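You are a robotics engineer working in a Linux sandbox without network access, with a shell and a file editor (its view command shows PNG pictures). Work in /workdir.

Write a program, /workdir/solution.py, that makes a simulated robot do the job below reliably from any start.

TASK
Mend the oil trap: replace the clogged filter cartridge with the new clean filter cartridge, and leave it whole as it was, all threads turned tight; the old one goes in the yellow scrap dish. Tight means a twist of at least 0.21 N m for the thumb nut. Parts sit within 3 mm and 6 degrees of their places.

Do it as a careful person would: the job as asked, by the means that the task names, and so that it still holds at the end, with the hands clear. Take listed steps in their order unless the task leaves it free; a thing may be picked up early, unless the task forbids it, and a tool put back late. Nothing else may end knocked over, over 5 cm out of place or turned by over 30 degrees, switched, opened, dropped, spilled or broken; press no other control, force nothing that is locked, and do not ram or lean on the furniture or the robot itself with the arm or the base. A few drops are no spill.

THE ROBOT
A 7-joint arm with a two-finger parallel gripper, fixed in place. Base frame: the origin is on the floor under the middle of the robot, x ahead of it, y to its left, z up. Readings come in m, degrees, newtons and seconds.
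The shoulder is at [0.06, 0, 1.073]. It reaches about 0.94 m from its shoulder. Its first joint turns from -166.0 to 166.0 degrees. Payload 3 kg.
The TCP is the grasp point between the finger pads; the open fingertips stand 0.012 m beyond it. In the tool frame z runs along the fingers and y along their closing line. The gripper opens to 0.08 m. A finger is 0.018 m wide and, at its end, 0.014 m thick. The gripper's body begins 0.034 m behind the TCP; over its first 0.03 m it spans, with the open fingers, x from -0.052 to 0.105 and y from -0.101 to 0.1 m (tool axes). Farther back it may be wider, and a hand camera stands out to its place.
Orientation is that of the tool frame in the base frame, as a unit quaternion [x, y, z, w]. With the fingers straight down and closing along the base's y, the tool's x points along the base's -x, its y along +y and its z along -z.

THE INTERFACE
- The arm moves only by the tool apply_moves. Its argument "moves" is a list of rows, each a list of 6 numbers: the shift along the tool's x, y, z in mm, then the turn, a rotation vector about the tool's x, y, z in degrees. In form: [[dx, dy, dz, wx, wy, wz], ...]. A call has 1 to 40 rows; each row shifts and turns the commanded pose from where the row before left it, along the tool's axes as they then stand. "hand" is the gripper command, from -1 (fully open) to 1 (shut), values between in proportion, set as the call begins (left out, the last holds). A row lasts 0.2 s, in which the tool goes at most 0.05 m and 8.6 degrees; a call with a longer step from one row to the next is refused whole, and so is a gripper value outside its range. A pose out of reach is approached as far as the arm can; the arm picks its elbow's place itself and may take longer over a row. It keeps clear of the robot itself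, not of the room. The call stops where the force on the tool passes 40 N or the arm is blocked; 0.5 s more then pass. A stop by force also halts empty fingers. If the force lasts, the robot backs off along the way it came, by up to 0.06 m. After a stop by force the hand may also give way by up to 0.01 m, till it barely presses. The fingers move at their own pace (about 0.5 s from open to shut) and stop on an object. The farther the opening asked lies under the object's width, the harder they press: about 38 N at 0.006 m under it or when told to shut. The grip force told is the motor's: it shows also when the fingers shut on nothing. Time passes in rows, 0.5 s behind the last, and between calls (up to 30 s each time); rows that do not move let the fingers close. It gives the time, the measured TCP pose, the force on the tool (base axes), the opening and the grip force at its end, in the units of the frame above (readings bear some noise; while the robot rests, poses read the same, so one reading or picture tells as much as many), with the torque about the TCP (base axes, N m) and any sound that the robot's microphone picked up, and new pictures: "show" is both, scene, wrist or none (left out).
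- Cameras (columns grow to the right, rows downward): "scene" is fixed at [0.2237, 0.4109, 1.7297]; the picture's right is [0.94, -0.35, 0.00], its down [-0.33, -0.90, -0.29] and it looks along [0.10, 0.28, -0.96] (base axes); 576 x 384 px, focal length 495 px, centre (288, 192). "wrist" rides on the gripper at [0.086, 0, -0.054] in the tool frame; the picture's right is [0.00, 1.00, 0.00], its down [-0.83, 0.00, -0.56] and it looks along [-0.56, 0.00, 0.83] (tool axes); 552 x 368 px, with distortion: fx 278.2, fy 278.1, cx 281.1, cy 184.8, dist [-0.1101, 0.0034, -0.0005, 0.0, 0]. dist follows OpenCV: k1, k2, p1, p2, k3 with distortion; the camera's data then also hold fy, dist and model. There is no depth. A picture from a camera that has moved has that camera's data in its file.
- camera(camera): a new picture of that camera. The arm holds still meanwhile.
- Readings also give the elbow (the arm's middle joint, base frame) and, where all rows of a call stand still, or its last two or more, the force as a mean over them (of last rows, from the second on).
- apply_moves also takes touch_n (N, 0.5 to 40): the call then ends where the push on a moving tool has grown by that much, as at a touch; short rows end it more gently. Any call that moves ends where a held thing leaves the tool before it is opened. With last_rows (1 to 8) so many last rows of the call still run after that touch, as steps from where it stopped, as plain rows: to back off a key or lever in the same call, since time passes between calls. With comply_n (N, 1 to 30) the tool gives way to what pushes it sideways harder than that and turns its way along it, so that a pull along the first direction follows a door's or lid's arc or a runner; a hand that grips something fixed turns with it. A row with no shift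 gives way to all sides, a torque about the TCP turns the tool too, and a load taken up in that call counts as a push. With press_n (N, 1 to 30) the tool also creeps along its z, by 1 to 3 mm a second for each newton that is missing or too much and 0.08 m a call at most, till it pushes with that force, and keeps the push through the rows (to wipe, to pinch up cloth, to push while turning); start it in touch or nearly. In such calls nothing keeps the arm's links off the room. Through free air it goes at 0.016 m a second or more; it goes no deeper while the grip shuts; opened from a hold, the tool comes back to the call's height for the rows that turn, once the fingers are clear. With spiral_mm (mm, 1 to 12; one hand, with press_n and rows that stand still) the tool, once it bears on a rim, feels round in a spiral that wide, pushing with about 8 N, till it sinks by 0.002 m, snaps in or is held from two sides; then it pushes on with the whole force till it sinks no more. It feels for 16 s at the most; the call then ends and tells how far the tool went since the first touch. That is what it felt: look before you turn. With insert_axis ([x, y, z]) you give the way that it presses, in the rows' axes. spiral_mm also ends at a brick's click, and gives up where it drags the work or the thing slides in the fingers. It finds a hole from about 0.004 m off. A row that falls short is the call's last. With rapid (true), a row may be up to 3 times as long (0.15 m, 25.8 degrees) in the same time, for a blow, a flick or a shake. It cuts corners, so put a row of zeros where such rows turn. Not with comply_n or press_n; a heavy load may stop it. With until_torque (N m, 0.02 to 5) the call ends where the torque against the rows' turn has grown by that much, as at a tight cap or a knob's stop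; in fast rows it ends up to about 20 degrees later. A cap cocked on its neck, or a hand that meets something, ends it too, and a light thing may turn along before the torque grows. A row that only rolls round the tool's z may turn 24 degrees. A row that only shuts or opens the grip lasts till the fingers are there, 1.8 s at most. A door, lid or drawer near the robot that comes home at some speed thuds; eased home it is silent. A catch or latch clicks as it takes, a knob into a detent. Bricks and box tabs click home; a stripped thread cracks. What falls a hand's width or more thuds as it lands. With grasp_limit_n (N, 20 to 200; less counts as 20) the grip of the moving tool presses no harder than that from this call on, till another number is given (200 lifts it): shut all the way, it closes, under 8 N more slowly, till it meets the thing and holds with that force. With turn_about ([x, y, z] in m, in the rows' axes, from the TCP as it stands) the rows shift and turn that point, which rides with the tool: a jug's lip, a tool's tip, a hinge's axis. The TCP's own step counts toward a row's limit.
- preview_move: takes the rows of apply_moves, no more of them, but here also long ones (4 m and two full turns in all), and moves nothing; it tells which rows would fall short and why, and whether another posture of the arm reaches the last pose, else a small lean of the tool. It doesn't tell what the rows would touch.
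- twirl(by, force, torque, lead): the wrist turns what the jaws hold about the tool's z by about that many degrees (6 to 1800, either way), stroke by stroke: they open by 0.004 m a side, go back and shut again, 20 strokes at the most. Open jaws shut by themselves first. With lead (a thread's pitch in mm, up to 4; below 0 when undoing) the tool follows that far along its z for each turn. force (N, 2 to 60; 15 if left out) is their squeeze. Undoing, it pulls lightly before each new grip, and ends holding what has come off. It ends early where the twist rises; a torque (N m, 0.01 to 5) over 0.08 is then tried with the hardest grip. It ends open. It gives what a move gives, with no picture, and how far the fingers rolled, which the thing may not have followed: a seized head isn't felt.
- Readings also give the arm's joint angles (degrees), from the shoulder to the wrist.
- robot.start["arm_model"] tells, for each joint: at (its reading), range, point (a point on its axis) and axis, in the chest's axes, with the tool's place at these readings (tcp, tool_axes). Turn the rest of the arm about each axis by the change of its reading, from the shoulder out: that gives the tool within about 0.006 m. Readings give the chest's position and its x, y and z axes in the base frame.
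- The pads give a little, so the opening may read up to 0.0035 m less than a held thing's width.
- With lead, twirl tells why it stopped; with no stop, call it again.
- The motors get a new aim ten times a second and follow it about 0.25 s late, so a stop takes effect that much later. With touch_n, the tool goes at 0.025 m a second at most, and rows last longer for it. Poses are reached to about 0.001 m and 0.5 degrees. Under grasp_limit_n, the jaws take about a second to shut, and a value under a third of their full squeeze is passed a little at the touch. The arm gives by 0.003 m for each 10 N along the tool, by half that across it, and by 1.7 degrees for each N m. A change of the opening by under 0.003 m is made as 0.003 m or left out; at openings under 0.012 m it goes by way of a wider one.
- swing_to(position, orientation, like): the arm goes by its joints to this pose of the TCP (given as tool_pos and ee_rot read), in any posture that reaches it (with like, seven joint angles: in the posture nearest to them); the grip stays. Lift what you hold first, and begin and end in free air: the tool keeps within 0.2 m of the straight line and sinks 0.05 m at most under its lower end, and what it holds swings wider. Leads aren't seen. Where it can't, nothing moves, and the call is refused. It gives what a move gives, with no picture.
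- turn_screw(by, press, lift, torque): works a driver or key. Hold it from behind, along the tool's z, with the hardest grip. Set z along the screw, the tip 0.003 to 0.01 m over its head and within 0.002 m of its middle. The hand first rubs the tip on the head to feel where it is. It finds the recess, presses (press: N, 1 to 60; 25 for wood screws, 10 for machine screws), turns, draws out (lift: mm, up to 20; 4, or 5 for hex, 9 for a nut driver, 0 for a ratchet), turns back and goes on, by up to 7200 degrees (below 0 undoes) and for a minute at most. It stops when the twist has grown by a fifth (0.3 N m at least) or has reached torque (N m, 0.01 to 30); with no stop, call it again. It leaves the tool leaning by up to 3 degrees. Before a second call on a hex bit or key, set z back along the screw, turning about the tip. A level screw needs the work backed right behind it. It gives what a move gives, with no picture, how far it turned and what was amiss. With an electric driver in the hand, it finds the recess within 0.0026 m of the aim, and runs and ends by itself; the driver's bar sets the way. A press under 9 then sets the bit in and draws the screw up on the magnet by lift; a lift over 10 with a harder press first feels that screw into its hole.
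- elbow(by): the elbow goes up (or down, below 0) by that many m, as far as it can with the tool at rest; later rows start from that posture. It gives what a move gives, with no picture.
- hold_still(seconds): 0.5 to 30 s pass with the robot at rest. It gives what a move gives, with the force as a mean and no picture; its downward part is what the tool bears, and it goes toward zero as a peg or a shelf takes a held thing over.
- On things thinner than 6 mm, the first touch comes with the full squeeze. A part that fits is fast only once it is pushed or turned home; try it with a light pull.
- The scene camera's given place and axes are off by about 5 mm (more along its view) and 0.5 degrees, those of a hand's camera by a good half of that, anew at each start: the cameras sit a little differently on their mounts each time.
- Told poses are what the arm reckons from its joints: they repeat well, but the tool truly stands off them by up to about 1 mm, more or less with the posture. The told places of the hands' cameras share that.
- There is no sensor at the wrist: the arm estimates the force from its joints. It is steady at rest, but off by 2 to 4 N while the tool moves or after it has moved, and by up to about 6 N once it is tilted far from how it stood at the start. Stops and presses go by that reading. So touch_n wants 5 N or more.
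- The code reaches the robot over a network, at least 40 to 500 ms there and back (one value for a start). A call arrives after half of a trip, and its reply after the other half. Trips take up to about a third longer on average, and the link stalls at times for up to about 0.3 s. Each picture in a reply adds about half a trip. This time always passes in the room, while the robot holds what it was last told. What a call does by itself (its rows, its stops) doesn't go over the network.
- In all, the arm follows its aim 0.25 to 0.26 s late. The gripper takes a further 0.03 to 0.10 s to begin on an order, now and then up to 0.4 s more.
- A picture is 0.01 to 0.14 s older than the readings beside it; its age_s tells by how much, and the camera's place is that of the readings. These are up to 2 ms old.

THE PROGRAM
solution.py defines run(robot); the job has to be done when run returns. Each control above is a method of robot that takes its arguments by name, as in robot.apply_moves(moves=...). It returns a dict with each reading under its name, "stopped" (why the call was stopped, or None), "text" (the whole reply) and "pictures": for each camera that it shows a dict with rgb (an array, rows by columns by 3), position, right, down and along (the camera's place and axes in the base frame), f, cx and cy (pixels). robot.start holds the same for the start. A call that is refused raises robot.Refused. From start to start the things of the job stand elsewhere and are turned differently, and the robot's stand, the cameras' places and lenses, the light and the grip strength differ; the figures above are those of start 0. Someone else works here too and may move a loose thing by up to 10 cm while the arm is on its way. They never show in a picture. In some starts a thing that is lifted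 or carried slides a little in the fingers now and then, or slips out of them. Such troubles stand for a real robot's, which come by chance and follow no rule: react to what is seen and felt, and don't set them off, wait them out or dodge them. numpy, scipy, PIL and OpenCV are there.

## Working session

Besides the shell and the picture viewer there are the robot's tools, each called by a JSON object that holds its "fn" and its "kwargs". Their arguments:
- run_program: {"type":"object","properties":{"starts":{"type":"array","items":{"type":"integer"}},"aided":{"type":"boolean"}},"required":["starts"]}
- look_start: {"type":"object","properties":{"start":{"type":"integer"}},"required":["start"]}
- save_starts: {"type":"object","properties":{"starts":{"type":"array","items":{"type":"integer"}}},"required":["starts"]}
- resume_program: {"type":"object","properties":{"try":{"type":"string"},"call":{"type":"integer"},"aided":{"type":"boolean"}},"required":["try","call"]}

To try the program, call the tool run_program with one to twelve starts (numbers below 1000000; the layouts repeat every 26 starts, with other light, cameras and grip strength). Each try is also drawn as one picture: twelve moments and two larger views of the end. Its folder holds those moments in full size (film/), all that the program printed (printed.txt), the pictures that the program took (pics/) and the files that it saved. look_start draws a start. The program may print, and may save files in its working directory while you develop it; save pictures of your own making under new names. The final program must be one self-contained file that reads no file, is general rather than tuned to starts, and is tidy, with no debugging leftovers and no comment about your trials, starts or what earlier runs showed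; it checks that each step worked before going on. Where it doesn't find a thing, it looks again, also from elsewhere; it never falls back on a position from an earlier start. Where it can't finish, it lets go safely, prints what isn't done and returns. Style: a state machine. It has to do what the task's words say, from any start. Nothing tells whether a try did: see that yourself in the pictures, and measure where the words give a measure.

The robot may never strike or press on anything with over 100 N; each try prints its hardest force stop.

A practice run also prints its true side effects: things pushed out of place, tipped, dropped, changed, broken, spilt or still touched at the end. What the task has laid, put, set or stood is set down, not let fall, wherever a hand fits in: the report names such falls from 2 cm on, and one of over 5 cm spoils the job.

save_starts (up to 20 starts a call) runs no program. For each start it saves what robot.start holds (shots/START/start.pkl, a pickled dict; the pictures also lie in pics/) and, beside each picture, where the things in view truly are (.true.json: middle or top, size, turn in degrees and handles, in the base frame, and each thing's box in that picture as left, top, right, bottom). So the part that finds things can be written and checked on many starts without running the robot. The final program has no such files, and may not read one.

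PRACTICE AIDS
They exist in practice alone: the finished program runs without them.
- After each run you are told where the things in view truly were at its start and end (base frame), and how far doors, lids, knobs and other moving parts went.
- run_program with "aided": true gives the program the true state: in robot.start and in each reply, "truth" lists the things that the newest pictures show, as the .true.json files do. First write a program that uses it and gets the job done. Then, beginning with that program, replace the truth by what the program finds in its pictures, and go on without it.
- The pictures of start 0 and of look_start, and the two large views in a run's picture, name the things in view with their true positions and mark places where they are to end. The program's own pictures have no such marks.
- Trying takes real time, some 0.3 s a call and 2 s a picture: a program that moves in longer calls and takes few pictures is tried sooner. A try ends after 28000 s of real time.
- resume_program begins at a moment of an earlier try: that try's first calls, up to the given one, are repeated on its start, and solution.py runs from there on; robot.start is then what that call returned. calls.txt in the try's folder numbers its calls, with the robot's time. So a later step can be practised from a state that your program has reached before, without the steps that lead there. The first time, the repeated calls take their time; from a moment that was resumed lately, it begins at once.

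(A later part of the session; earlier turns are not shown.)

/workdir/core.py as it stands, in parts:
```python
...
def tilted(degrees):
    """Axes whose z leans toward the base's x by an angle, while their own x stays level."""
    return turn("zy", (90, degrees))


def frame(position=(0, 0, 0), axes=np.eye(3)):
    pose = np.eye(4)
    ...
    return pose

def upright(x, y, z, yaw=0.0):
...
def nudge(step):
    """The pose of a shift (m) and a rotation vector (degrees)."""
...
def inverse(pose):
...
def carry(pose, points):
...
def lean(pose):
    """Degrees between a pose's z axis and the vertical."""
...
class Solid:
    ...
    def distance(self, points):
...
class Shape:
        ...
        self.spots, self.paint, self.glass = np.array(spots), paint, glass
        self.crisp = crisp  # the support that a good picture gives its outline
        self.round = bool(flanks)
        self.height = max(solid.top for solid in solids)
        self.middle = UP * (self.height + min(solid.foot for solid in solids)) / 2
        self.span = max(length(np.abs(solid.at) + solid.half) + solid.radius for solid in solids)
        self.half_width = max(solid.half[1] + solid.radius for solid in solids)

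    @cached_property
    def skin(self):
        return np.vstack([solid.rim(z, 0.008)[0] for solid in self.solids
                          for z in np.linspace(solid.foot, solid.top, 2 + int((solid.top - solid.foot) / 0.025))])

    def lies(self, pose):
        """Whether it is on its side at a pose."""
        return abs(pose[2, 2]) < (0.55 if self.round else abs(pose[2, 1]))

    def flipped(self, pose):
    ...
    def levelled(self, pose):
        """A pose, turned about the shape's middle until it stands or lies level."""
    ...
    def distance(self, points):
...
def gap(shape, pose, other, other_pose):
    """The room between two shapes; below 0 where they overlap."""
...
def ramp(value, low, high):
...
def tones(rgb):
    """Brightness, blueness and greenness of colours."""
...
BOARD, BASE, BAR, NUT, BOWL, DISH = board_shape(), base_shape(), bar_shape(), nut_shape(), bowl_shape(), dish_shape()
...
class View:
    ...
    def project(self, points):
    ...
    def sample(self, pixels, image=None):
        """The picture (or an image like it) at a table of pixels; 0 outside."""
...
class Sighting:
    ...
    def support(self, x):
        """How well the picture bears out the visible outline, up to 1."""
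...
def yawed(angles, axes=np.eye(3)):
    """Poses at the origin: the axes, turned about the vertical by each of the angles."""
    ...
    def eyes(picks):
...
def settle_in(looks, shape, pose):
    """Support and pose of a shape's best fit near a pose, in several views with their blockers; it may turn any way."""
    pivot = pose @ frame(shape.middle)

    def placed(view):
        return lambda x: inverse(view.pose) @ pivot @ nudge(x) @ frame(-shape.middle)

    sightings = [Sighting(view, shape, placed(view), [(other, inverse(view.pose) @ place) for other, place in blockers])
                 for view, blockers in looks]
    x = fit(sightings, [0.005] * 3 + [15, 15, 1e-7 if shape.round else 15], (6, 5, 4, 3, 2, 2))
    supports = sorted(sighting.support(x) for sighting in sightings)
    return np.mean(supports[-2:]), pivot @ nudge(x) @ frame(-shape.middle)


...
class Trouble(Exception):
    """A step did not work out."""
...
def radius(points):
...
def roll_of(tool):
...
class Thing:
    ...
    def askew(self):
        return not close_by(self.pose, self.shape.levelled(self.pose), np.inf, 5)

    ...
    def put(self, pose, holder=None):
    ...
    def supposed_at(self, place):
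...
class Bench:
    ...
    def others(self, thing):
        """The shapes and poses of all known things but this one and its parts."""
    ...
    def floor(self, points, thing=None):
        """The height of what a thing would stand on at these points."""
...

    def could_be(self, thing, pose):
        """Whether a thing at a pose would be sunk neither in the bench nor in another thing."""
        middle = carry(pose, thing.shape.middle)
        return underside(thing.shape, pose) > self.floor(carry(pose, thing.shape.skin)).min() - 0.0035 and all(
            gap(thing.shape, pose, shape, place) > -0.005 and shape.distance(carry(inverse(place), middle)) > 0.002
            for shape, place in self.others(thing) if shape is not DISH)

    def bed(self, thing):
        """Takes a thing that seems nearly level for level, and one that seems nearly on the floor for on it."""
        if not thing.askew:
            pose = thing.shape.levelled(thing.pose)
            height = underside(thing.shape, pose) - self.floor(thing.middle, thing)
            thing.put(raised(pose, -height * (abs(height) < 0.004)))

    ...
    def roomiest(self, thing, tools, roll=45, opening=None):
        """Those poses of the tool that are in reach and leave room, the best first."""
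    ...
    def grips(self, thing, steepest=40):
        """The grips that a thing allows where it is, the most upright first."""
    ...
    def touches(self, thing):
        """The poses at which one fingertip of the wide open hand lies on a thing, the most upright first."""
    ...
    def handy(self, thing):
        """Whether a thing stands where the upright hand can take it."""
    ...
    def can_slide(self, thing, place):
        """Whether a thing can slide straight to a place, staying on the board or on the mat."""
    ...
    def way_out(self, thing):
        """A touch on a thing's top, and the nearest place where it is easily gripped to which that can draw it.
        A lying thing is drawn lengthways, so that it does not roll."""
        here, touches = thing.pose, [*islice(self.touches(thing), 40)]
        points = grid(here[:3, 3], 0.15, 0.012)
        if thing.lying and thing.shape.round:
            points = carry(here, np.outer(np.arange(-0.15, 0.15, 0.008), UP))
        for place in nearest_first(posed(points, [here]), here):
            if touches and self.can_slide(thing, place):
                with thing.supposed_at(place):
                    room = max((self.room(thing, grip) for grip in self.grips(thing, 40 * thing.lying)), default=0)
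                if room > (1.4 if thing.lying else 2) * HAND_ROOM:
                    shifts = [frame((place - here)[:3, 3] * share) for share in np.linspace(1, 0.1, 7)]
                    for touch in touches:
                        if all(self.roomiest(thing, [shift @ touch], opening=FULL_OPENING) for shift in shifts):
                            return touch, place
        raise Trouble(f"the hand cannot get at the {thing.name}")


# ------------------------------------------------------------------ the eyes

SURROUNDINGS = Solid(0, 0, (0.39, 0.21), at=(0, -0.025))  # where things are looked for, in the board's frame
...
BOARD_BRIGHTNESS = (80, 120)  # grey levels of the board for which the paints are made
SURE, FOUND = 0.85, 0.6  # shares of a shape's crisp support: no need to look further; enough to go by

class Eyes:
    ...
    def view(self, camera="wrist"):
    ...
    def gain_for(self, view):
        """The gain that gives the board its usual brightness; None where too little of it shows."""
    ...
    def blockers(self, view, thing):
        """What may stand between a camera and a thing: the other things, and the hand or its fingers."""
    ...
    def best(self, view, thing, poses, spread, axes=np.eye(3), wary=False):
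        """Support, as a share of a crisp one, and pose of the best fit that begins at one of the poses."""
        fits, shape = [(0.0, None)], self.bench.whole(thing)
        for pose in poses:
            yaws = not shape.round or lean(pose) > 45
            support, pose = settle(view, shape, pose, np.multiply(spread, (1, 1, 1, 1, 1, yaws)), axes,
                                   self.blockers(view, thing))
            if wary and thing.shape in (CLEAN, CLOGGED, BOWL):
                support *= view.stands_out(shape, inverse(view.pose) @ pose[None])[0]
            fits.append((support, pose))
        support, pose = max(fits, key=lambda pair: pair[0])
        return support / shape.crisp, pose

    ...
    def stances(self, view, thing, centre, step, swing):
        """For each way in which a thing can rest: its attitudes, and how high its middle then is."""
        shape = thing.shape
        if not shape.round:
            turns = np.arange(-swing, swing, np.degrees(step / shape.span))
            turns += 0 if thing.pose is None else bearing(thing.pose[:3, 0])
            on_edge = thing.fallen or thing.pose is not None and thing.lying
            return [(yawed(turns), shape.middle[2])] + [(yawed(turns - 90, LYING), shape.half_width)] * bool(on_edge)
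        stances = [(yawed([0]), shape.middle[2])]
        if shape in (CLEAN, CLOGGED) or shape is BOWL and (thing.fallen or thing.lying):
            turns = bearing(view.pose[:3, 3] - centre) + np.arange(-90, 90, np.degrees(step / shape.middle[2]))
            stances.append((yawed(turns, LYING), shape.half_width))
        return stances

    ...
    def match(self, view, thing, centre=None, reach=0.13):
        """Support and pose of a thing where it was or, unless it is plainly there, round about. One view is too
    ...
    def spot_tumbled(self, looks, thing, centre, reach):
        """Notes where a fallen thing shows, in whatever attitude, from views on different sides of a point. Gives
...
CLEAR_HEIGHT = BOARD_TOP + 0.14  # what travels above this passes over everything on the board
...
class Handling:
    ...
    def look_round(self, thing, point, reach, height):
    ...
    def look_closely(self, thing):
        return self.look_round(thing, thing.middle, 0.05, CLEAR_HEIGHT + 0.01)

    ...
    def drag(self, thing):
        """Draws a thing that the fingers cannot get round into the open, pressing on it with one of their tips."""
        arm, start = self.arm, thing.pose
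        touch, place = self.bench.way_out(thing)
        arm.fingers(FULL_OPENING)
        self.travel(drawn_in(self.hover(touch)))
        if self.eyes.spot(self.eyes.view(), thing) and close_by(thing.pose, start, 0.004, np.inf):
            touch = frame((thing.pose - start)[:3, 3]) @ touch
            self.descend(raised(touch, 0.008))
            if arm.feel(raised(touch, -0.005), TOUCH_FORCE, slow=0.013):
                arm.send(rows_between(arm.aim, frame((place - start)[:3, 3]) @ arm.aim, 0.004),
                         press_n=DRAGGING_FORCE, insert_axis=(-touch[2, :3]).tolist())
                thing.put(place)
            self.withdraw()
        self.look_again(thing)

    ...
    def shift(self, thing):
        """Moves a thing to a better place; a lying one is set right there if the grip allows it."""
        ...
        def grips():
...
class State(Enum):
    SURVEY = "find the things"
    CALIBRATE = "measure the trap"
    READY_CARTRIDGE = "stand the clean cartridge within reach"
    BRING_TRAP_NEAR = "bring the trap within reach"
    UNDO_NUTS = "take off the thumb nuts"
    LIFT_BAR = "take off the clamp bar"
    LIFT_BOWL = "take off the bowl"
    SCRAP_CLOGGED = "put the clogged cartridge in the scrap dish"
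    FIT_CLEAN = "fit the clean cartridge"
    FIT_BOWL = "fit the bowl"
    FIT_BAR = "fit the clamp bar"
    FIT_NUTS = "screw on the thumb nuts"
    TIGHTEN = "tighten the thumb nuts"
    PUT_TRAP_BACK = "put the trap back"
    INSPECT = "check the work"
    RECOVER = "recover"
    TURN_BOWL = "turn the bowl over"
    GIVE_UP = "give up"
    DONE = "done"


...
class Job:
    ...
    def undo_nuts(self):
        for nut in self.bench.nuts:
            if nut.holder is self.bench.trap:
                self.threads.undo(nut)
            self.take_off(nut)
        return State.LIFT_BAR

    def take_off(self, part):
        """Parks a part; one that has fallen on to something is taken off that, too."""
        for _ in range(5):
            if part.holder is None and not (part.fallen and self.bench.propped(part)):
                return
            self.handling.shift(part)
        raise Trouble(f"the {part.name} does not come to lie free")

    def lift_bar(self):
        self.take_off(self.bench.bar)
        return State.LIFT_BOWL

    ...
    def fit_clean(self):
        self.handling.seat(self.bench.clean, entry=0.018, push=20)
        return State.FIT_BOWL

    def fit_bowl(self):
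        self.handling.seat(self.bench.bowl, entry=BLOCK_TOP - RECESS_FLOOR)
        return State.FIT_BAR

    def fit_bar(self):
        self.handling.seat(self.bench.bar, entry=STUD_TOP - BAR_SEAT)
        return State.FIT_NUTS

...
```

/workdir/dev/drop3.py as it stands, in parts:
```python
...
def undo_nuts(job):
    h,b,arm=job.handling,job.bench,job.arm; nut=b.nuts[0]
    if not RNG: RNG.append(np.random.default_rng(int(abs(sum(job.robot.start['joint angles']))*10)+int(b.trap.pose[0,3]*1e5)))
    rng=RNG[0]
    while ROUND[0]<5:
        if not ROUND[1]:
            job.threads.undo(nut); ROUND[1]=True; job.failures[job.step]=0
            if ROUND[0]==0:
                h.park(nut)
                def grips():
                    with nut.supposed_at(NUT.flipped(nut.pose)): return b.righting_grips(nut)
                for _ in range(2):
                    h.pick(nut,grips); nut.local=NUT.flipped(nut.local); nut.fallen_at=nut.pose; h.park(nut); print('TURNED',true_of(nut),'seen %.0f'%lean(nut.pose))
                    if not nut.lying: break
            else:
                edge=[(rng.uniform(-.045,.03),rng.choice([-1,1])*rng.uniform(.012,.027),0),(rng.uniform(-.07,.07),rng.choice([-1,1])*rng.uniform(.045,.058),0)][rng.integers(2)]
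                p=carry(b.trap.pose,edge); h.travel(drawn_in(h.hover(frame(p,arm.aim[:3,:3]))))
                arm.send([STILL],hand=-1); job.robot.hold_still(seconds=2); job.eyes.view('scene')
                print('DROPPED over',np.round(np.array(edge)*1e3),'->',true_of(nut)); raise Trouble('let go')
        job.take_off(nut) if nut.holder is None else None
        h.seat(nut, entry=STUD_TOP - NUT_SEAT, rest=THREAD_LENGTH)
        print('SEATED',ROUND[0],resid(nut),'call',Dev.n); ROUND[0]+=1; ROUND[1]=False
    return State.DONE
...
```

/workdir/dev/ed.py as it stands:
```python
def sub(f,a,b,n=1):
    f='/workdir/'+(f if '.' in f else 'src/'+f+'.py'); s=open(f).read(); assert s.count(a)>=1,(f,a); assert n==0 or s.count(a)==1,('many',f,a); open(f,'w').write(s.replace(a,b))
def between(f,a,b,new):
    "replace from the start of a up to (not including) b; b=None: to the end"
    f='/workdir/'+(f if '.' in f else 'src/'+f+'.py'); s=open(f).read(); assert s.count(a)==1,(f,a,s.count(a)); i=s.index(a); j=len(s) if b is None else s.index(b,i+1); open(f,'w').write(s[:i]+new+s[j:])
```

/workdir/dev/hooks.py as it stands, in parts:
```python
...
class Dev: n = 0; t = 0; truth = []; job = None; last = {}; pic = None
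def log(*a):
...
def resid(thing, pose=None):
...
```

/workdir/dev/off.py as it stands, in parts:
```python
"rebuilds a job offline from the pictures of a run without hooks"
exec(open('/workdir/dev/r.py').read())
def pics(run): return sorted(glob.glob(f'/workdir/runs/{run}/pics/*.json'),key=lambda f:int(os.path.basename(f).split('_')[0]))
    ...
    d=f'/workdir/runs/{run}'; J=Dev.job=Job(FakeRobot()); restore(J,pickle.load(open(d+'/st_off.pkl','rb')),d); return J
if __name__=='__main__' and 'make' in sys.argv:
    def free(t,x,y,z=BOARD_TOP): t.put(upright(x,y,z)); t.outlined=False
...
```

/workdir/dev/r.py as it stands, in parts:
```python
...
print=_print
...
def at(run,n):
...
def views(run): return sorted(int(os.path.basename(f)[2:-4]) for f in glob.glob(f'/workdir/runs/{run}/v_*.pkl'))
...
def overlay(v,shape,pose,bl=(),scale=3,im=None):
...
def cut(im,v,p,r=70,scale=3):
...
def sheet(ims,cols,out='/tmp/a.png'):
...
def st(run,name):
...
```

```bash
cd /workdir && for s in 408 409 410 411 412 413; do echo == $s; dev/lg 069_start$s 0 999 | grep "spot_tumbled\|DROPPED\|TURNED\|SEATED" | cut -c1-150; done
```

```text
== 408
[101 246] spot_tumbled first nut 1.12 [0.59, 0.61, 0.59] err [-0.4 0.3 0.6] tilt 90.0/90 yaw -36.0 round [0.0366, 0.6379, 0.743] 0.05
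[101 246] PRINT TURNED ['[-150. -150. 13.] tilt 90'] seen 90
[120 315] spot_tumbled first nut 1.06 [0.62, 0.62, 0.48] err [ 0.2 -0.3 0.7] tilt 90.0/90 yaw -14.0 round [0.0366, 0.6379, 0.7416] 0.05
[120 315] PRINT TURNED ['[-147. -160. 13.] tilt 90'] seen 90
[139 390] spot_tumbled first nut 1.38 [1.36, 1.31, 1.39] err [0.4 0.2 0.5] yaw -52.0 round [-0.0234, 0.5979, 0.7291] 0.05
[157 428] PRINT SEATED 0 err [ 0.1 0.4 -0.5] yaw -72.0 call 157
[173 451] PRINT DROPPED over [ 21. -49. 0.] -> ['[ 41. -79. 7.] tilt 0']
[181 467] spot_tumbled first nut 1.02 [0.95, 0.98, 1.08] err [-0.8 -0.1 0.5] yaw -170.0 round [0.2349, 0.6465, 0.7355] 0.16
[187 487] spot_tumbled first nut 1.17 [1.16, 1.14, 1.19] err [-0.1 -0.1 0.5] yaw -170.0 round [0.2362, 0.6109, 0.7355] 0.05
[205 523] PRINT SEATED 1 err [-0.1 0.8 -0.5] yaw -163.0 call 205
[226 558] PRINT DROPPED over [-6. 17. 0.] -> ['[-4. 73. 7.] tilt 180']
[235 574] spot_tumbled first nut 0.00 [0.3, 0.84, 0.88] err [-29.5 -48.3 0.5] tilt 0.0/180 yaw -109.0 round [0.2425, 0.7177, 0.7355] 0.16
[241 595] spot_tumbled first nut 0.61 [0.22, 0.88, 0.89] err [-2.8 0.2 11. ] tilt 155.8/0 yaw -29.0 round [0.2525, 0.6479, 0.728] 0.16
[248 616] spot_tumbled first nut 1.12 [0.29, 0.29, 0.46] err [-22. -45.2 -70.2] tilt 69.9/0 yaw -29.0 round [0.2862, 0.6732, 0.851] 0.05
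== 409
[94 216] spot_tumbled first nut 1.15 [0.74, 0.55, 0.53] err [-0.5 0.6 0.7] tilt 90.0/90 yaw 145.0 round [0.1152, 0.5935, 0.743] 0.05
[94 216] PRINT TURNED ['[-236. 70. 13.] tilt 90'] seen 90
[113 281] spot_tumbled first nut 1.10 [0.79, 0.56, 0.46] err [-0.1 0.4 0.6] tilt 90.0/90 yaw 151.0 round [0.1152, 0.5935, 0.7416] 0.05
[113 281] PRINT TURNED ['[-242. 72. 13.] tilt 90'] seen 90
[129 343] spot_tumbled first nut 1.26 [0.97, 1.0, 1.08, 1.27] at [ 57.6 633.9 735. ] round [0.1142, 0.5935, 0.7355] 0.16
[135 362] spot_tumbled first nut 1.37 [1.2, 1.17, 1.25] at [ 57.8 633.6 735. ] round [0.0576, 0.6339, 0.7275] 0.05
[155 430] spot_tumbled first nut 1.18 [1.15, 1.13, 1.21] err [0.3 1. 0.5] yaw -51.0 round [0.1152, 0.5935, 0.743] 0.05
[174 465] PRINT SEATED 0 err [-0.7 0.8 0.1] yaw -66.0 call 174
[190 484] PRINT DROPPED over [ 1. 26. 0.] -> ['[20. 91. 7.] tilt 0']
[198 497] spot_tumbled first nut 1.00 [0.97, 1.0, 1.03] err [0.3 1.9 0.5] yaw 168.0 round [0.338, 0.7024, 0.7355] 0.16
[204 516] spot_tumbled first nut 1.16 [1.07, 1.1, 1.21] err [0.4 1.4 0.5] tilt 5.3/0 yaw 168.0 round [0.3153, 0.7669, 0.7355] 0.05
== 410
[102 224] spot_tumbled first nut 1.18 [1.15, 1.13, 1.21] err [ 0.2 -0.2 0.5] yaw -54.0 round [0.1701, 0.4839, 0.7416] 0.05
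[102 224] PRINT TURNED ['[-311. -87. 7.] tilt 0'] seen 0
[119 256] PRINT SEATED 0 err [-0.7 0.3 -0.1] yaw -70.0 call 119
[135 276] PRINT DROPPED over [ 29. -17. 0.] -> ['[ 31. -86. 7.] tilt 0']
[143 290] spot_tumbled first nut 1.00 [1.02, 0.97, 0.99] err [-0.2 -1.6 0.5] yaw -81.0 round [0.4684, 0.6249, 0.7355] 0.16
[149 308] spot_tumbled first nut 1.15 [1.07, 1.15, 1.18] err [ 0.2 -0.4 0.5] yaw -81.0 round [0.4858, 0.5574, 0.7355] 0.05
== 411
[87 200] spot_tumbled first nut 1.04 [0.61, 0.64, 0.79] err [-0.6 1.1 0.7] tilt 90.0/90 yaw -107.0 round [0.5048, 0.402, 0.743] 0.05
[87 200] PRINT TURNED ['[ 61. -192. 13.] tilt 90'] seen 90
[106 274] spot_tumbled first nut 1.38 [1.14, 1.26, 1.25] err [0.1 1.3 0.5] tilt 180.0/180 yaw -101.0 round [0.5248, 0.312, 0.7291] 0.05
[106 274] PRINT TURNED ['[ 63. -278. -1.] tilt 180'] seen 180
[126 349] spot_tumbled first nut 1.26 [1.24, 0.95, 1.3] err [-0.8 0.7 0.5] yaw 96.0 round [0.5048, 0.402, 0.743] 0.05
[145 383] PRINT SEATED 0 err [-1. 1.7 -0.5] yaw 120.0 call 145
[161 404] PRINT DROPPED over [ 28. -20. 0.] -> ['[ 68. -98. 7.] tilt 180']
[169 417] spot_tumbled first nut 1.08 [0.94, 0.99, 0.87] err [-0.7 1.3 0.5] tilt 180.0/180 yaw 0.0 round [0.4345, 0.5537, 0.7355] 0.16
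[175 436] spot_tumbled first nut 1.16 [0.96, 0.87, 1.09] err [-0.7 1.1 0.5] tilt 180.0/180 yaw 0.0 round [0.4893, 0.4873, 0.7355] 0.05
[196 512] spot_tumbled first nut 1.27 [1.22, 0.92, 1.33] err [-0.1 0.5 0.5] yaw -36.0 round [0.5048, 0.402, 0.743] 0.05
[216 548] PRINT SEATED 1 err [-1. 1.1 -0.5] yaw -12.0 call 216
[232 569] PRINT DROPPED over [-33. -20. 0.] -> ['[ -43. -133. 7.] tilt 180']
[240 582] spot_tumbled first nut 1.11 [1.0, 1.02, 0.94] err [-1.1 0.7 0.5] tilt 180.0/180 yaw 61.0 round [0.3743, 0.5396, 0.7355] 0.16
[246 600] spot_tumbled first nut 1.21 [1.01, 0.97, 1.08] err [-0.8 0.5 0.5] tilt 180.0/180 yaw 61.0 round [0.3889, 0.4277, 0.7355] 0.05
[267 678] spot_tumbled first nut 1.23 [1.21, 1.01, 1.25] err [-0.4 0.2 0.5] yaw -115.0 round [0.3648, 0.412, 0.743] 0.05
[284 709] PRINT SEATED 2 err [-0.6 0.9 -0.5] yaw -103.0 call 284
[300 730] PRINT DROPPED over [ 31. -54. 0.] ->
[308 744] spot_tumbled first nut 0.65 [0.34, 0.42, 0.18] err [ 0.1 0. 10.8] tilt 162.7/0 yaw 13.0 round [0.444, 0.52, 0.7355] 0.16
[314 763] spot_tumbled first nut 0.65 [0.27, 0.0, 0.29] err [14.3 -3.1 13.5] tilt 134.3/0 yaw 13.0 round [0.4561, 0.579, 0.8508] 0.05
[324 789] spot_tumbled first nut 0.64 [0.25, 0.33, 0.23] err [-1.1 1.6 10.2] tilt 158.4/0 yaw 13.0 round [0.4703, 0.5759, 0.8535] 0.16
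[330 808] spot_tumbled first nut 0.69 [0.31, 0.0, 0.33] err [ 27.6 21.9 -80.2] tilt 122.0/0 yaw 13.0 round [0.4549, 0.5806, 0.8502] 0.05
== 412
[108 272] spot_tumbled first nut 1.16 [0.66, 0.74, 0.75] err [-0.8 -1.4 0.7] tilt 90.0/90 yaw -75.0 round [0.3834, 0.4585, 0.735] 0.05
[108 272] PRINT TURNED ['[ -13. -181. 5.] tilt 90'] seen 90
[127 350] spot_tumbled first nut 1.30 [1.22, 1.18, 1.21] err [-1.2 -0.9 0.5] tilt 180.0/180 yaw 83.0 round [0.4434, 0.4585, 0.7291] 0.05
[127 350] PRINT TURNED ['[ 40. -180. -1.] tilt 180'] seen 180
[147 424] spot_tumbled first nut 1.37 [1.35, 1.38, 1.41] err [-1. -1. 0.5] yaw -112.0 round [0.4634, 0.4585, 0.735] 0.05
[164 460] PRINT SEATED 0 err [-0.3 -0.6 -0.5] yaw -93.0 call 164
[180 484] PRINT DROPPED over [ 11. -23. 0.] ->
[188 500] spot_tumbled first nut 0.80 [0.28, 0.28, 0.14] err [-63. -35.7 -30.2] tilt 90.0/0 yaw -4.0 round [0.4266, 0.6166, 0.7355] 0.16
[194 520] spot_tumbled first nut 0.74 [0.42, 0.35, 0.0] at [418.6 611.3 776.6] round [0.411, 0.6013, 0.8098] 0.05
== 413
[84 218] spot_tumbled first nut 1.12 [0.75, 0.54, 0.54] err [-0.3 -1.2 0.7] tilt 90.0/90 yaw -50.0 round [0.3664, 0.5057, 0.743] 0.05
[84 218] PRINT TURNED ['[ -3. -202. 13.] tilt 90'] seen 90
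[103 297] spot_tumbled first nut 1.25 [1.1, 1.06, 1.14] err [-0.4 -1.3 0.5] tilt 180.0/180 yaw 22.0 round [0.3764, 0.5157, 0.7371] 0.05
[103 297] PRINT TURNED ['[ 7. -185. 7.] tilt 180'] seen 180
[122 375] spot_tumbled first nut 1.21 [1.19, 1.09, 1.23] err [ 0.5 -0.8 0.5] yaw 158.0 round [0.3764, 0.5157, 0.743] 0.05
[139 410] PRINT SEATED 0 err [ 0. -0.9 0.1] yaw 172.0 call 139
[155 436] PRINT DROPPED over [ 11. -53. 0.] ->
[163 451] spot_tumbled first nut 0.88 [0.26, 0.25, 0.13] err [-201.8 -18.5 -100.1] tilt 132.3/0 yaw -3.0 round [0.388, 0.6488, 0.7355] 0.16
[169 472] spot_tumbled first nut 0.61 [0.02, 0.1, 0.13] err [-156.2 -2.1 -65.6] tilt 45.4/0 yaw -3.0 round [0.2322, 0.6815, 0.7399] 0.05
[179 510] spot_tumbled first nut 0.77 [0.0, 0.13, 0.07] err [-198.1 -36.2 -93.2] tilt 114.0/0 yaw -3.0 round [0.2778, 0.6979, 0.7744] 0.05
```

```bash
cd /workdir && python3 dev/mont.py /tmp/a.png 2 1 runs/069_start408/film/11_* runs/069_start409/film/11_* runs/069_start410/film/11_* runs/069_start411/film/06_*
```

```text
(no output)
```

View /tmp/a.png

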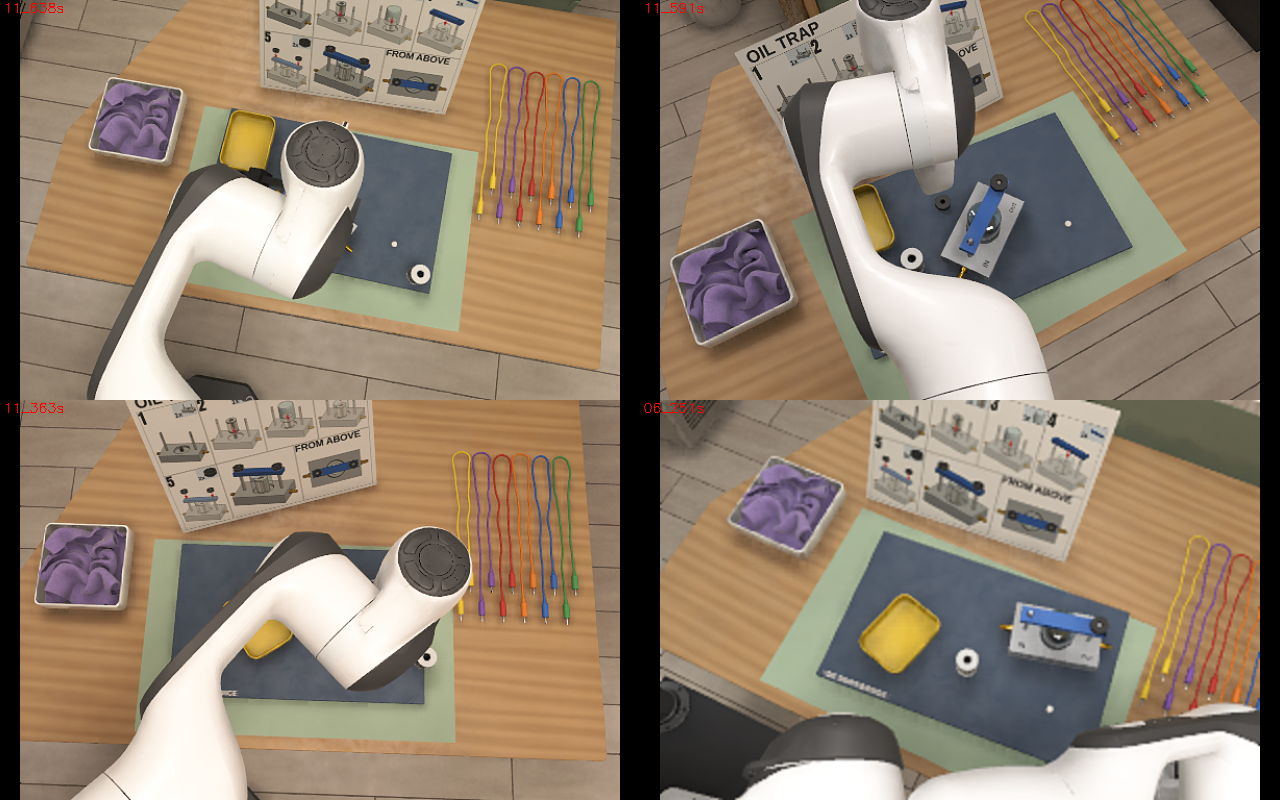

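```bash
cd /workdir && cat > dev/tum.py <<'E'
"replays every spot_tumbled of some runs offline"
exec(open('/workdir/dev/r.py').read())
import re
from multiprocessing import Pool
def cases(pattern):
    for f in sorted(glob.glob(f'/workdir/runs/{pattern}/log.txt')):
        for l in open(f):
            m=re.match(r'\[(\d+) \d+\] spot_tumbled (.*?) (\d\.\d\d) .* round (\[.*?\]) ([\d.]+)',l)
            if m: yield f.split('/')[3],int(m[1]),m[2],float(m[3]),eval(m[4]),float(m[5])
def one(c):
    run,n,name,old,centre,reach=c
    vs=views(run); ns=vs[vs.index(n)-2:vs.index(n)+1]; looks=[]; truth=[]
    for k in ns:
        J,v=at(run,k); thing=next(t for t in J.bench.things if t.name==name); v.gain=J.eyes.gain_for(v) or 1.0
        looks.append((v,J.eyes.blockers(v,thing))); truth+=v.truth
    Dev.truth=truth; t0=time.time(); s=J.eyes.spot_tumbled(looks,thing,np.array(centre),reach)
    ims=[cut(overlay(v,thing.shape,thing.pose,bl,2),v,thing.middle,60,2) for v,bl in looks] if s else []
    return f'{run} {n} {name[:9]:9} {reach} was {old:.2f} now {s:.2f} {resid(thing) if s else ""} {time.time()-t0:.0f}s',ims
if __name__=='__main__':
    cs=[c for c in cases(sys.argv[1]) if len(sys.argv)<3 or str(c[1]) in sys.argv[2:]]
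    with Pool(4) as p: rs=p.map(one,cs,1)
    for r,_ in rs: print(r)
    if len(sys.argv)>2: sheet([i for _,ims in rs for i in ims],6)
E
nproc; OMP_NUM_THREADS=1 python3 dev/tum.py '069_start4[01][823]' 248 241 188 194 163 179
```

```text
2
069_start408 241 first thu 0.16 was 0.61 now 0.00  21s
069_start408 248 first thu 0.05 was 1.12 now 1.12 err [-22.03 -45.17 -70.24] tilt 69.9/0 yaw -29.0 18s
069_start412 188 first thu 0.16 was 0.80 now 0.80 err [-63.06 -35.68 -30.2 ] tilt 90.0/0 yaw -4.0 22s
069_start412 194 first thu 0.05 was 0.74 now 0.74 err [-55.85 -33.01 -61.73] tilt 77.0/0 yaw -4.0 20s
069_start413 163 first thu 0.16 was 0.88 now 0.67 err [-1.1  -2.15 10.07] tilt 166.4/0 yaw -3.0 10s
069_start413 179 first thu 0.05 was 0.77 now 0.77 err [-198.13  -36.2   -93.3 ] tilt 113.8/0 yaw -3.0 7s
```

View /tmp/a.png

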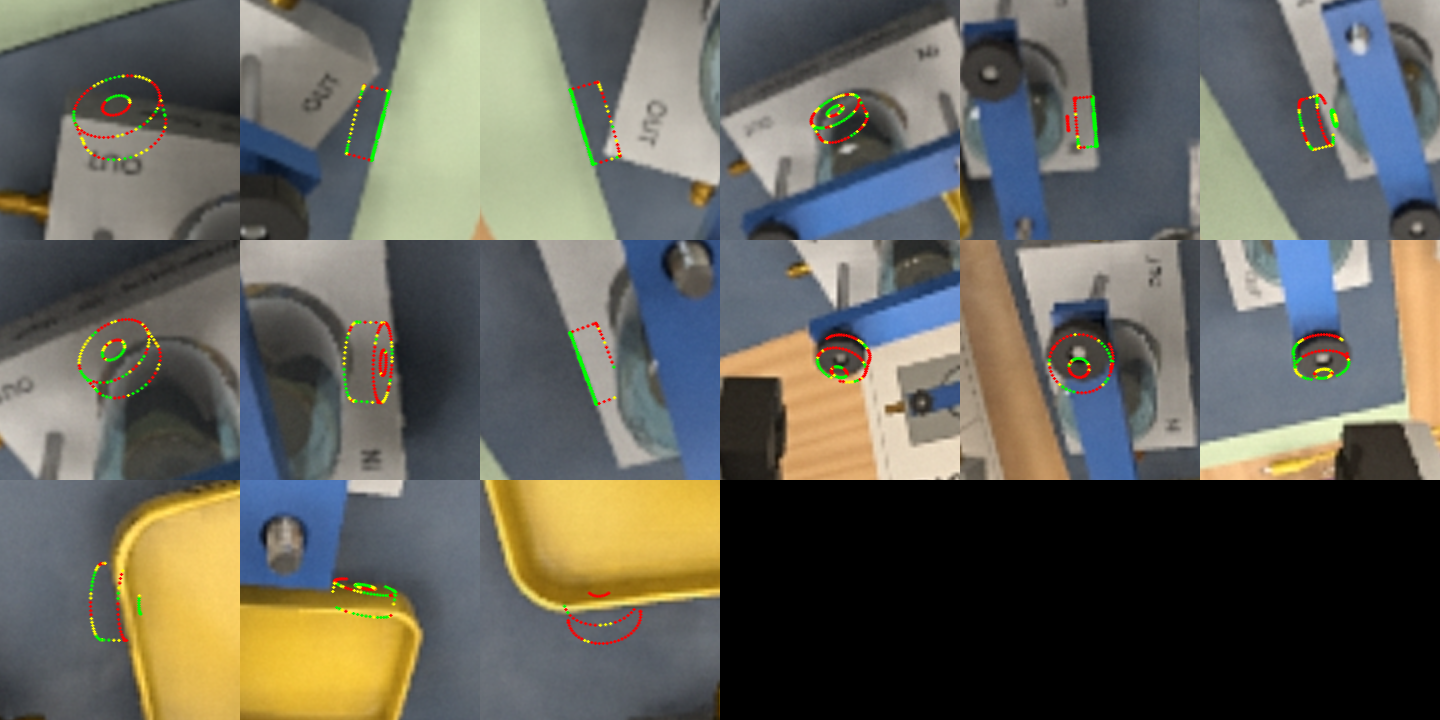

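```bash
cd /workdir && python3 - <<'E'
import sys; sys.path.insert(0,'/workdir/dev')
from ed import *
sub('c_view','''    @cached_property
    def mat(self):''','''    def coloured(self, shape, pose):
        """How far the picture has a shape's colour where it would show at a pose, from 0 to 1."""
        colours = self.sample(self.project(carry(pose, shape.spots))[None])
        return ramp(shape.paint(*tones(colours * self.gain)).mean(), 0.15, 0.55)

    @cached_property
    def mat(self):''')
sub('d_find','''    supports = sorted(sighting.support(x) for sighting in sightings)
    return np.mean(supports[-2:]), pivot @ nudge(x) @ frame(-shape.middle)
''','''    pose = pivot @ nudge(x) @ frame(-shape.middle)
    supports = sorted(sighting.support(x) * sighting.view.coloured(shape, pose) for sighting in sightings)
    return np.mean(supports[-2:]), pose
''')
between('f_bench','    def could_be(self','    def bed(self','''    def could_be(self, thing, pose):
        """Whether a thing at a pose would touch the bench or another thing, without being sunk in any of them."""
        skin, middle = carry(pose, thing.shape.skin), carry(pose, thing.shape.middle)
        gaps = [(skin[:, 2] - self.floor(skin).min()).min(), max(0, (skin[:, 2] - self.floor(skin)).min())]
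        for shape, place in self.others(thing):
            room = min(gap(thing.shape, pose, shape, place) + 0.001, shape.distance(carry(inverse(place), middle)) - 0.005)
            gaps.append(max(0, room) if shape is DISH else room)
        return -0.0035 < min(gaps) < 0.005

''')
sub('g_eyes','''        stances = [(yawed([0]), shape.middle[2])]
''','''        stances = [(yawed([0]), shape.middle[2])]
        if shape is NUT and thing.fallen:
            stances.append((yawed([0], tilted(180)), shape.middle[2]))
''')
sub('g_eyes','''            yaws = not shape.round or lean(pose) > 45
''','''            yaws = not shape.round or shape.lies(pose)
''')
E
OMP_NUM_THREADS=1 timeout 570 python3 dev/tum.py '069_start4*'
```

```text
069_start408 101 first thu 0.05 was 1.12 now 1.12 err [-0.45  0.3   0.64] tilt 90.0/90 yaw -36.0 17s
069_start408 120 first thu 0.05 was 1.06 now 1.06 err [ 0.18 -0.3   0.67] tilt 90.0/90 yaw -14.0 16s
069_start408 139 first thu 0.05 was 1.38 now 1.38 err [0.43 0.24 0.5 ] tilt 0.0/0 yaw -52.0 17s
069_start408 181 first thu 0.16 was 1.02 now 1.02 err [-0.76 -0.09  0.5 ] tilt 0.0/0 yaw -170.0 19s
069_start408 187 first thu 0.05 was 1.17 now 1.17 err [-0.09 -0.09  0.5 ] tilt 0.0/0 yaw -170.0 16s
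069_start408 235 first thu 0.16 was 0.00 now 0.96 err [0.26 0.39 0.5 ] tilt 180.0/180 yaw -109.0 19s
069_start408 241 first thu 0.16 was 0.61 now 0.99 err [ 0.21 -0.27  0.5 ] tilt 180.0/180 yaw -109.0 21s
069_start408 248 first thu 0.05 was 1.12 now 0.68 err [-22.03 -45.17 -70.24] tilt 69.9/0 yaw -29.0 16s
069_start409 94 first thu 0.05 was 1.15 now 1.15 err [-0.47  0.57  0.72] tilt 90.0/90 yaw 145.0 15s
069_start409 113 first thu 0.05 was 1.10 now 1.10 err [-0.09  0.43  0.62] tilt 90.0/90 yaw 151.0 14s
069_start409 129 first thu 0.16 was 1.26 now 1.26 at [ 58.47 633.97 733.63] 19s
069_start409 135 first thu 0.05 was 1.37 now 1.37 at [ 57.82 633.63 735.  ] 15s
069_start409 155 first thu 0.05 was 1.18 now 1.18 err [0.34 1.04 0.5 ] tilt 0.0/0 yaw -51.0 14s
069_start409 198 first thu 0.16 was 1.00 now 1.00 err [0.29 1.9  0.5 ] tilt 0.0/0 yaw 168.0 20s
069_start409 204 first thu 0.05 was 1.16 now 1.16 err [0.38 1.4  0.54] tilt 5.1/0 yaw 168.0 14s
069_start410 102 first thu 0.05 was 1.18 now 1.18 err [ 0.2  -0.23  0.5 ] tilt 0.0/0 yaw -54.0 15s
069_start410 143 first thu 0.16 was 1.00 now 1.00 err [-0.2  -1.63  0.33] tilt 5.0/0 yaw -81.0 19s
069_start410 149 first thu 0.05 was 1.15 now 1.15 err [ 0.15 -0.42  0.5 ] tilt 0.0/0 yaw -81.0 16s
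069_start411 87 first thu 0.05 was 1.04 now 1.04 err [-0.59  1.07  0.67] tilt 90.0/90 yaw -107.0 15s
069_start411 106 first thu 0.05 was 1.38 now 1.38 err [0.04 1.31 0.5 ] tilt 180.0/180 yaw -101.0 14s
069_start411 126 first thu 0.05 was 1.26 now 1.26 err [-0.76  0.66  0.5 ] tilt 0.0/0 yaw 96.0 16s
069_start411 169 first thu 0.16 was 1.08 now 1.08 err [-0.74  1.29 -0.71] tilt 174.8/180 yaw 0.0 19s
069_start411 175 first thu 0.05 was 1.16 now 1.17 err [-0.64  1.14  0.5 ] tilt 180.0/180 yaw 0.0 16s
069_start411 196 first thu 0.05 was 1.27 now 1.27 err [-0.11  0.54  0.5 ] tilt 0.0/0 yaw -36.0 15s
069_start411 240 first thu 0.16 was 1.11 now 1.11 err [-1.1   0.72  0.5 ] tilt 180.0/180 yaw 61.0 20s
069_start411 246 first thu 0.05 was 1.21 now 1.21 err [-0.8  0.5  0.5] tilt 180.0/180 yaw 61.0 17s
069_start411 267 first thu 0.05 was 1.23 now 1.23 err [-0.42  0.22  0.5 ] tilt 0.0/0 yaw -115.0 16s
069_start411 308 first thu 0.16 was 0.65 now 0.68 err [-0.69 -0.86  9.89] tilt 159.7/0 yaw 13.0 19s
069_start411 314 first thu 0.05 was 0.65 now 0.65 err [14.28 -3.17 13.48] tilt 134.2/0 yaw 13.0 14s
069_start411 324 first thu 0.16 was 0.64 now 0.64 err [-1.05  1.39 10.26] tilt 158.0/0 yaw 13.0 17s
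069_start411 330 first thu 0.05 was 0.69 now 0.60 err [14.65 -3.47 13.19] tilt 141.2/0 yaw 13.0 15s
069_start412 108 first thu 0.05 was 1.16 now 1.16 err [-0.76 -1.42  0.68] tilt 90.0/90 yaw -75.0 15s
069_start412 127 first thu 0.05 was 1.30 now 1.30 err [-1.18 -0.86  0.5 ] tilt 180.0/180 yaw 83.0 14s
069_start412 147 first thu 0.05 was 1.37 now 1.37 err [-0.99 -1.04  0.5 ] tilt 0.0/0 yaw -112.0 15s
069_start412 188 first thu 0.16 was 0.80 now 0.72 err [-63.06 -35.68 -30.2 ] tilt 90.0/0 yaw -4.0 18s
069_start412 194 first thu 0.05 was 0.74 now 0.74 err [-55.85 -33.01 -61.73] tilt 77.0/0 yaw -4.0 16s
069_start413 84 first thu 0.05 was 1.12 now 1.12 err [-0.28 -1.19  0.72] tilt 90.0/90 yaw -50.0 14s
069_start413 103 first thu 0.05 was 1.25 now 1.25 err [-0.44 -1.26  0.5 ] tilt 180.0/180 yaw 22.0 16s
069_start413 122 first thu 0.05 was 1.21 now 1.21 err [ 0.48 -0.83  0.5 ] tilt 0.0/0 yaw 158.0 15s
069_start413 163 first thu 0.16 was 0.88 now 0.67 err [-1.1  -2.15 10.07] tilt 166.4/0 yaw -3.0 17s
069_start413 169 first thu 0.05 was 0.61 now 0.00  13s
069_start413 179 first thu 0.05 was 0.77 now 0.00  8s
```

```bash
cd /workdir && python3 - <<'E'
import sys; sys.path.insert(0,'/workdir/dev')
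from ed import *
sub('f_bench','''self.shape.levelled(self.pose), np.inf, 5)''','''self.shape.levelled(self.pose), np.inf, 10 if self.shape is NUT else 5)''')
sub('h_hand','''        return self.look_round(thing, thing.middle, 0.05, CLEAR_HEIGHT + 0.01)''','''        """Whether a tumbled thing plainly shows near where it is thought to be; if not, that is left as it was."""
        last = thing.pose
        if self.look_round(thing, thing.middle, 0.05, CLEAR_HEIGHT + 0.01) < PLAIN_TO_SEE:
            thing.put(last)
        return thing.pose is not last''')
sub('g_eyes','''SURE, FOUND = 0.85, 0.6  # shares of a shape's crisp support: no need to look further; enough to go by''',
'''# Shares of a shape's crisp support: no need to look further; more than chance gives a free fit; enough to go by.
SURE, PLAIN_TO_SEE, FOUND = 0.85, 0.78, 0.6''')
E
cat > /tmp/t4.py <<'E'
exec(open('/workdir/dev/r.py').read())
HAND_ROOM=-0.03
for run in ('069_start410','069_start409','069_start408'):
    J=st(run,'*GIVE'); b=J.bench; nut=b.nuts[0]
    if run[-1]=='8': nut.put(NUT.flipped(upright(.272,.766,.728)))
    b.bed(nut)
    print(run,'radius',radius(nut.middle),radius(b.trap.middle))
    gs=sorted(b.grips(nut),key=lambda g:-b.room(nut,g))
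    for g in gs[:3]: print('   grip lean %.0f roll %.0f room %.1f'%(lean(g),roll_of(g),b.room(nut,g)*1e3))
    gs=sorted(b.touches(nut),key=lambda g:-b.room(nut,g,0.08))
    for g in gs[:3]: print('   touch lean %.0f roll %.0f room %.1f'%(lean(g),roll_of(g),b.room(nut,g,0.08)*1e3))
E
python3 /tmp/t4.py
```

```text
069_start410 radius 0.7025750848359263 0.7379547485767974
   grip lean 150 roll 5 room 1.3
   grip lean 150 roll 15 room -0.2
   grip lean 180 roll 45 room -0.5
   touch lean 180 roll 95 room 19.8
   touch lean 180 roll -85 room 19.4
   touch lean 160 roll -74 room 19.0
069_start409 radius 0.807850863068167 0.7404617304935621
   grip lean 150 roll 115 room -7.9
   grip lean 140 roll 115 room -8.6
   grip lean 150 roll -65 room -10.3
   touch lean 140 roll 133 room 6.5
   touch lean 140 roll 142 room 4.9
   touch lean 160 roll 152 room 4.8
069_start408 radius 0.7947955712005447 0.7226125548407156
   grip lean 170 roll 145 room -13.0
   grip lean 170 roll 165 room -15.5
   grip lean 170 roll 175 room -15.7
   touch lean 180 roll 168 room 3.5
   touch lean 180 roll 158 room -4.7
   touch lean 160 roll 172 room -6.0
```

```bash
cd /workdir && cat > /tmp/t4.py <<'E'
exec(open('/workdir/dev/r.py').read())
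for run in ('069_start410','069_start409'):
    J=st(run,'*GIVE'); b=J.bench; thing=nut=b.nuts[0]; b.bed(nut)
    here, touches = thing.pose, [*islice(b.touches(thing), 40)]
    print(len(touches),[(round(lean(t)),round(roll_of(t))) for t in touches], carry(inverse(b.board.pose),nut.middle))
    for dy in np.arange(0.144,-0.15,-0.024):
        line=''
        for dx in np.arange(-0.144,0.15,0.012):
            place=frame((dx,dy,0))@here; c='.'
            if b.can_slide(thing,place):
                c='s'
                with thing.supposed_at(place): room=max((b.room(thing,g) for g in b.grips(thing,0)),default=0)
                if room>0.01:
                    c='g'; shifts=[frame((place-here)[:3,3]*s) for s in np.linspace(1,.1,7)]
                    if any(all(b.roomiest(thing,[s@t],opening=.08) for s in shifts) for t in touches): c='#'
            line+=c
        print(line)
E
python3 /tmp/t4.py; tail -n 22 runs/069_start410/log.txt | cut -c1-180
```

```text
34 [(180, 95), (180, 85), (180, -85), (180, 106), (180, -74), (180, 74), (180, 57), (180, 48), (180, 63), (180, 117), (180, -63), (180, 67), (160, -74), (160, -85), (160, 159), (160, 169), (160, -64), (160, -42), (160, -53), (160, 179), (160, -32), (160, 148), (160, 106), (160, 95), (160, 84), (160, -11), (160, -21), (160, -1), (160, 74), (160, -32), (160, 116), (140, 169), (140, 179), (140, 159)] [ 0.18 -0.05  0.01]
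.........................
.........................
.........................
.........................
.........................
.............sssss.......
.............sss.........
.........................
.........................
.........................
.........................
.........................
.........................
1 [(140, 133)] [-0.03  0.06  0.01]
.........................
.........................
.........................
......ssssssssssssssss...
.....ssssssssssssssssssss
.....ssssssssssssssss....
.....ssssssssssss........
.....sssssssss...........
.....ssssss..............
.......s.................
.........................
.........................
.........................
[149 308] spot_tumbled first thumb nut 1.15 [1.07, 1.15, 1.18] err [ 0.2 -0.4  0.5] tilt 0.0/0 yaw -81.0 round [0.4858, 0.5574, 0.7355] 0.05 (5.9s)
[149 308] seek first thumb nut err [ 0.2 -0.4  0.5] tilt 0.0/0 yaw -81.0 (12.8s)
[150 315]   . apply 2 [0. 0. 0. 0. 0. 0.] {'touch_n': 22} -> [458.9 571.  889.5] F [0.6, 2.0, 0.8] w 0.042 []
[150 315] ===== UNDO_NUTS
[150 315] PRINT Trying to take off the thumb nuts: the hand cannot get at the first thumb nut.
[150 315] ===== RECOVER
[151 326]   . apply 2 [0. 0. 0. 0. 0. 0.] {'touch_n': 22} -> [458.9 571.  889.5] F [0.7, 2.1, 0.9] w 0.042 []
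[151 326] ===== UNDO_NUTS
[151 326] PRINT Trying to take off the thumb nuts: the hand cannot get at the first thumb nut.
[151 326] ===== RECOVER
[152 336]   . apply 2 [0. 0. 0. 0. 0. 0.] {'touch_n': 22} -> [458.9 571.  889.5] F [0.5, 2.0, 1.0] w 0.042 []
[152 336] ===== UNDO_NUTS
[152 336] PRINT Trying to take off the thumb nuts: the hand cannot get at the first thumb nut.
[152 336] ===== RECOVER
[153 347]   . apply 2 [0. 0. 0. 0. 0. 0.] {'touch_n': 22} -> [459.  571.  889.5] F [0.5, 2.0, 1.0] w 0.042 []
[153 347] ===== UNDO_NUTS
[153 347] PRINT Trying to take off the thumb nuts: the hand cannot get at the first thumb nut.
[153 347] ===== GIVE_UP
[154 357]   . apply 1 [0. 0. 0. 0. 0. 0.] {'hand': -0.05, 'grasp_limit_n': 200} -> [458.9 571.  889.5] F [0.7, 1.8, 1.1] w 0.042 []
[155 363]   . apply 26 [  -0.2    0.3 -120.6    0.    -0.     0. ] {'touch_n': 22} -> [ 459.3  571.2 1009.8] F [-0.4, 2.5, 0.0] w 0.042 []
[155 363] PRINT Not done: take off the thumb nuts; take off the clamp bar; take off the bowl; put the clogged cartridge in the scrap dish; fit the clean cartridge; fit the bowl; fi
[155 363] PRINT calls 155 sim 363s real 542s cpu 107s
```

```bash
cd /workdir && python3 - <<'E'
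import sys; sys.path.insert(0,'/workdir/dev')
from ed import *
sub('f_bench','''                            return touch, place
        raise Trouble(f"the hand cannot get at the {thing.name}")
''','''                            return touch, place
        return None

    def can_get_at(self, thing):
        return next(self.grips(thing), None) is not None or self.way_out(thing) is not None
''')
sub('f_bench','''        A lying thing is drawn lengthways, so that it does not roll."""''','''        A lying thing is drawn lengthways, so that it does not roll. None if there is no such way."""''')
sub('h_hand','''        arm, start = self.arm, thing.pose
        touch, place = self.bench.way_out(thing)
''','''        arm, start, way = self.arm, thing.pose, self.bench.way_out(thing)
        if way is None:
            raise Trouble(f"the hand cannot get at the {thing.name}")
        touch, place = way
''')
between('j_job','    def take_off(self, part):','    def lift_bar','''    def lay_aside(self, part):
        """Parks a part. One that has fallen is set right, as far as the hand can get at it for now."""
        bench = self.bench
        for _ in range(5):
            if part.holder is None and (not part.fallen or bench.handy(part) or not bench.can_get_at(part)):
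                break
            self.handling.shift(part)

''')
sub('j_job','self.take_off(','self.lay_aside(',0)
sub('j_job','''    FIT_BOWL = "fit the bowl"
''','''    GATHER = "gather the fallen parts"
    FIT_BOWL = "fit the bowl"
''')
sub('j_job','''push=20)
        return State.FIT_BOWL
''','''push=20)
        return State.GATHER

    def gather(self):
        """While the trap is open, the hand has the most room round it."""
        bench = self.bench
        for part in sorted((bench.bowl, bench.bar, *bench.nuts), key=lambda part: part.holder is None):
            self.lay_aside(part)
        return State.FIT_BOWL
''')
sub('dev/drop3.py','job.take_off','job.lay_aside')
E
python3 dev/mk.py
```

```text
2385 lines
```

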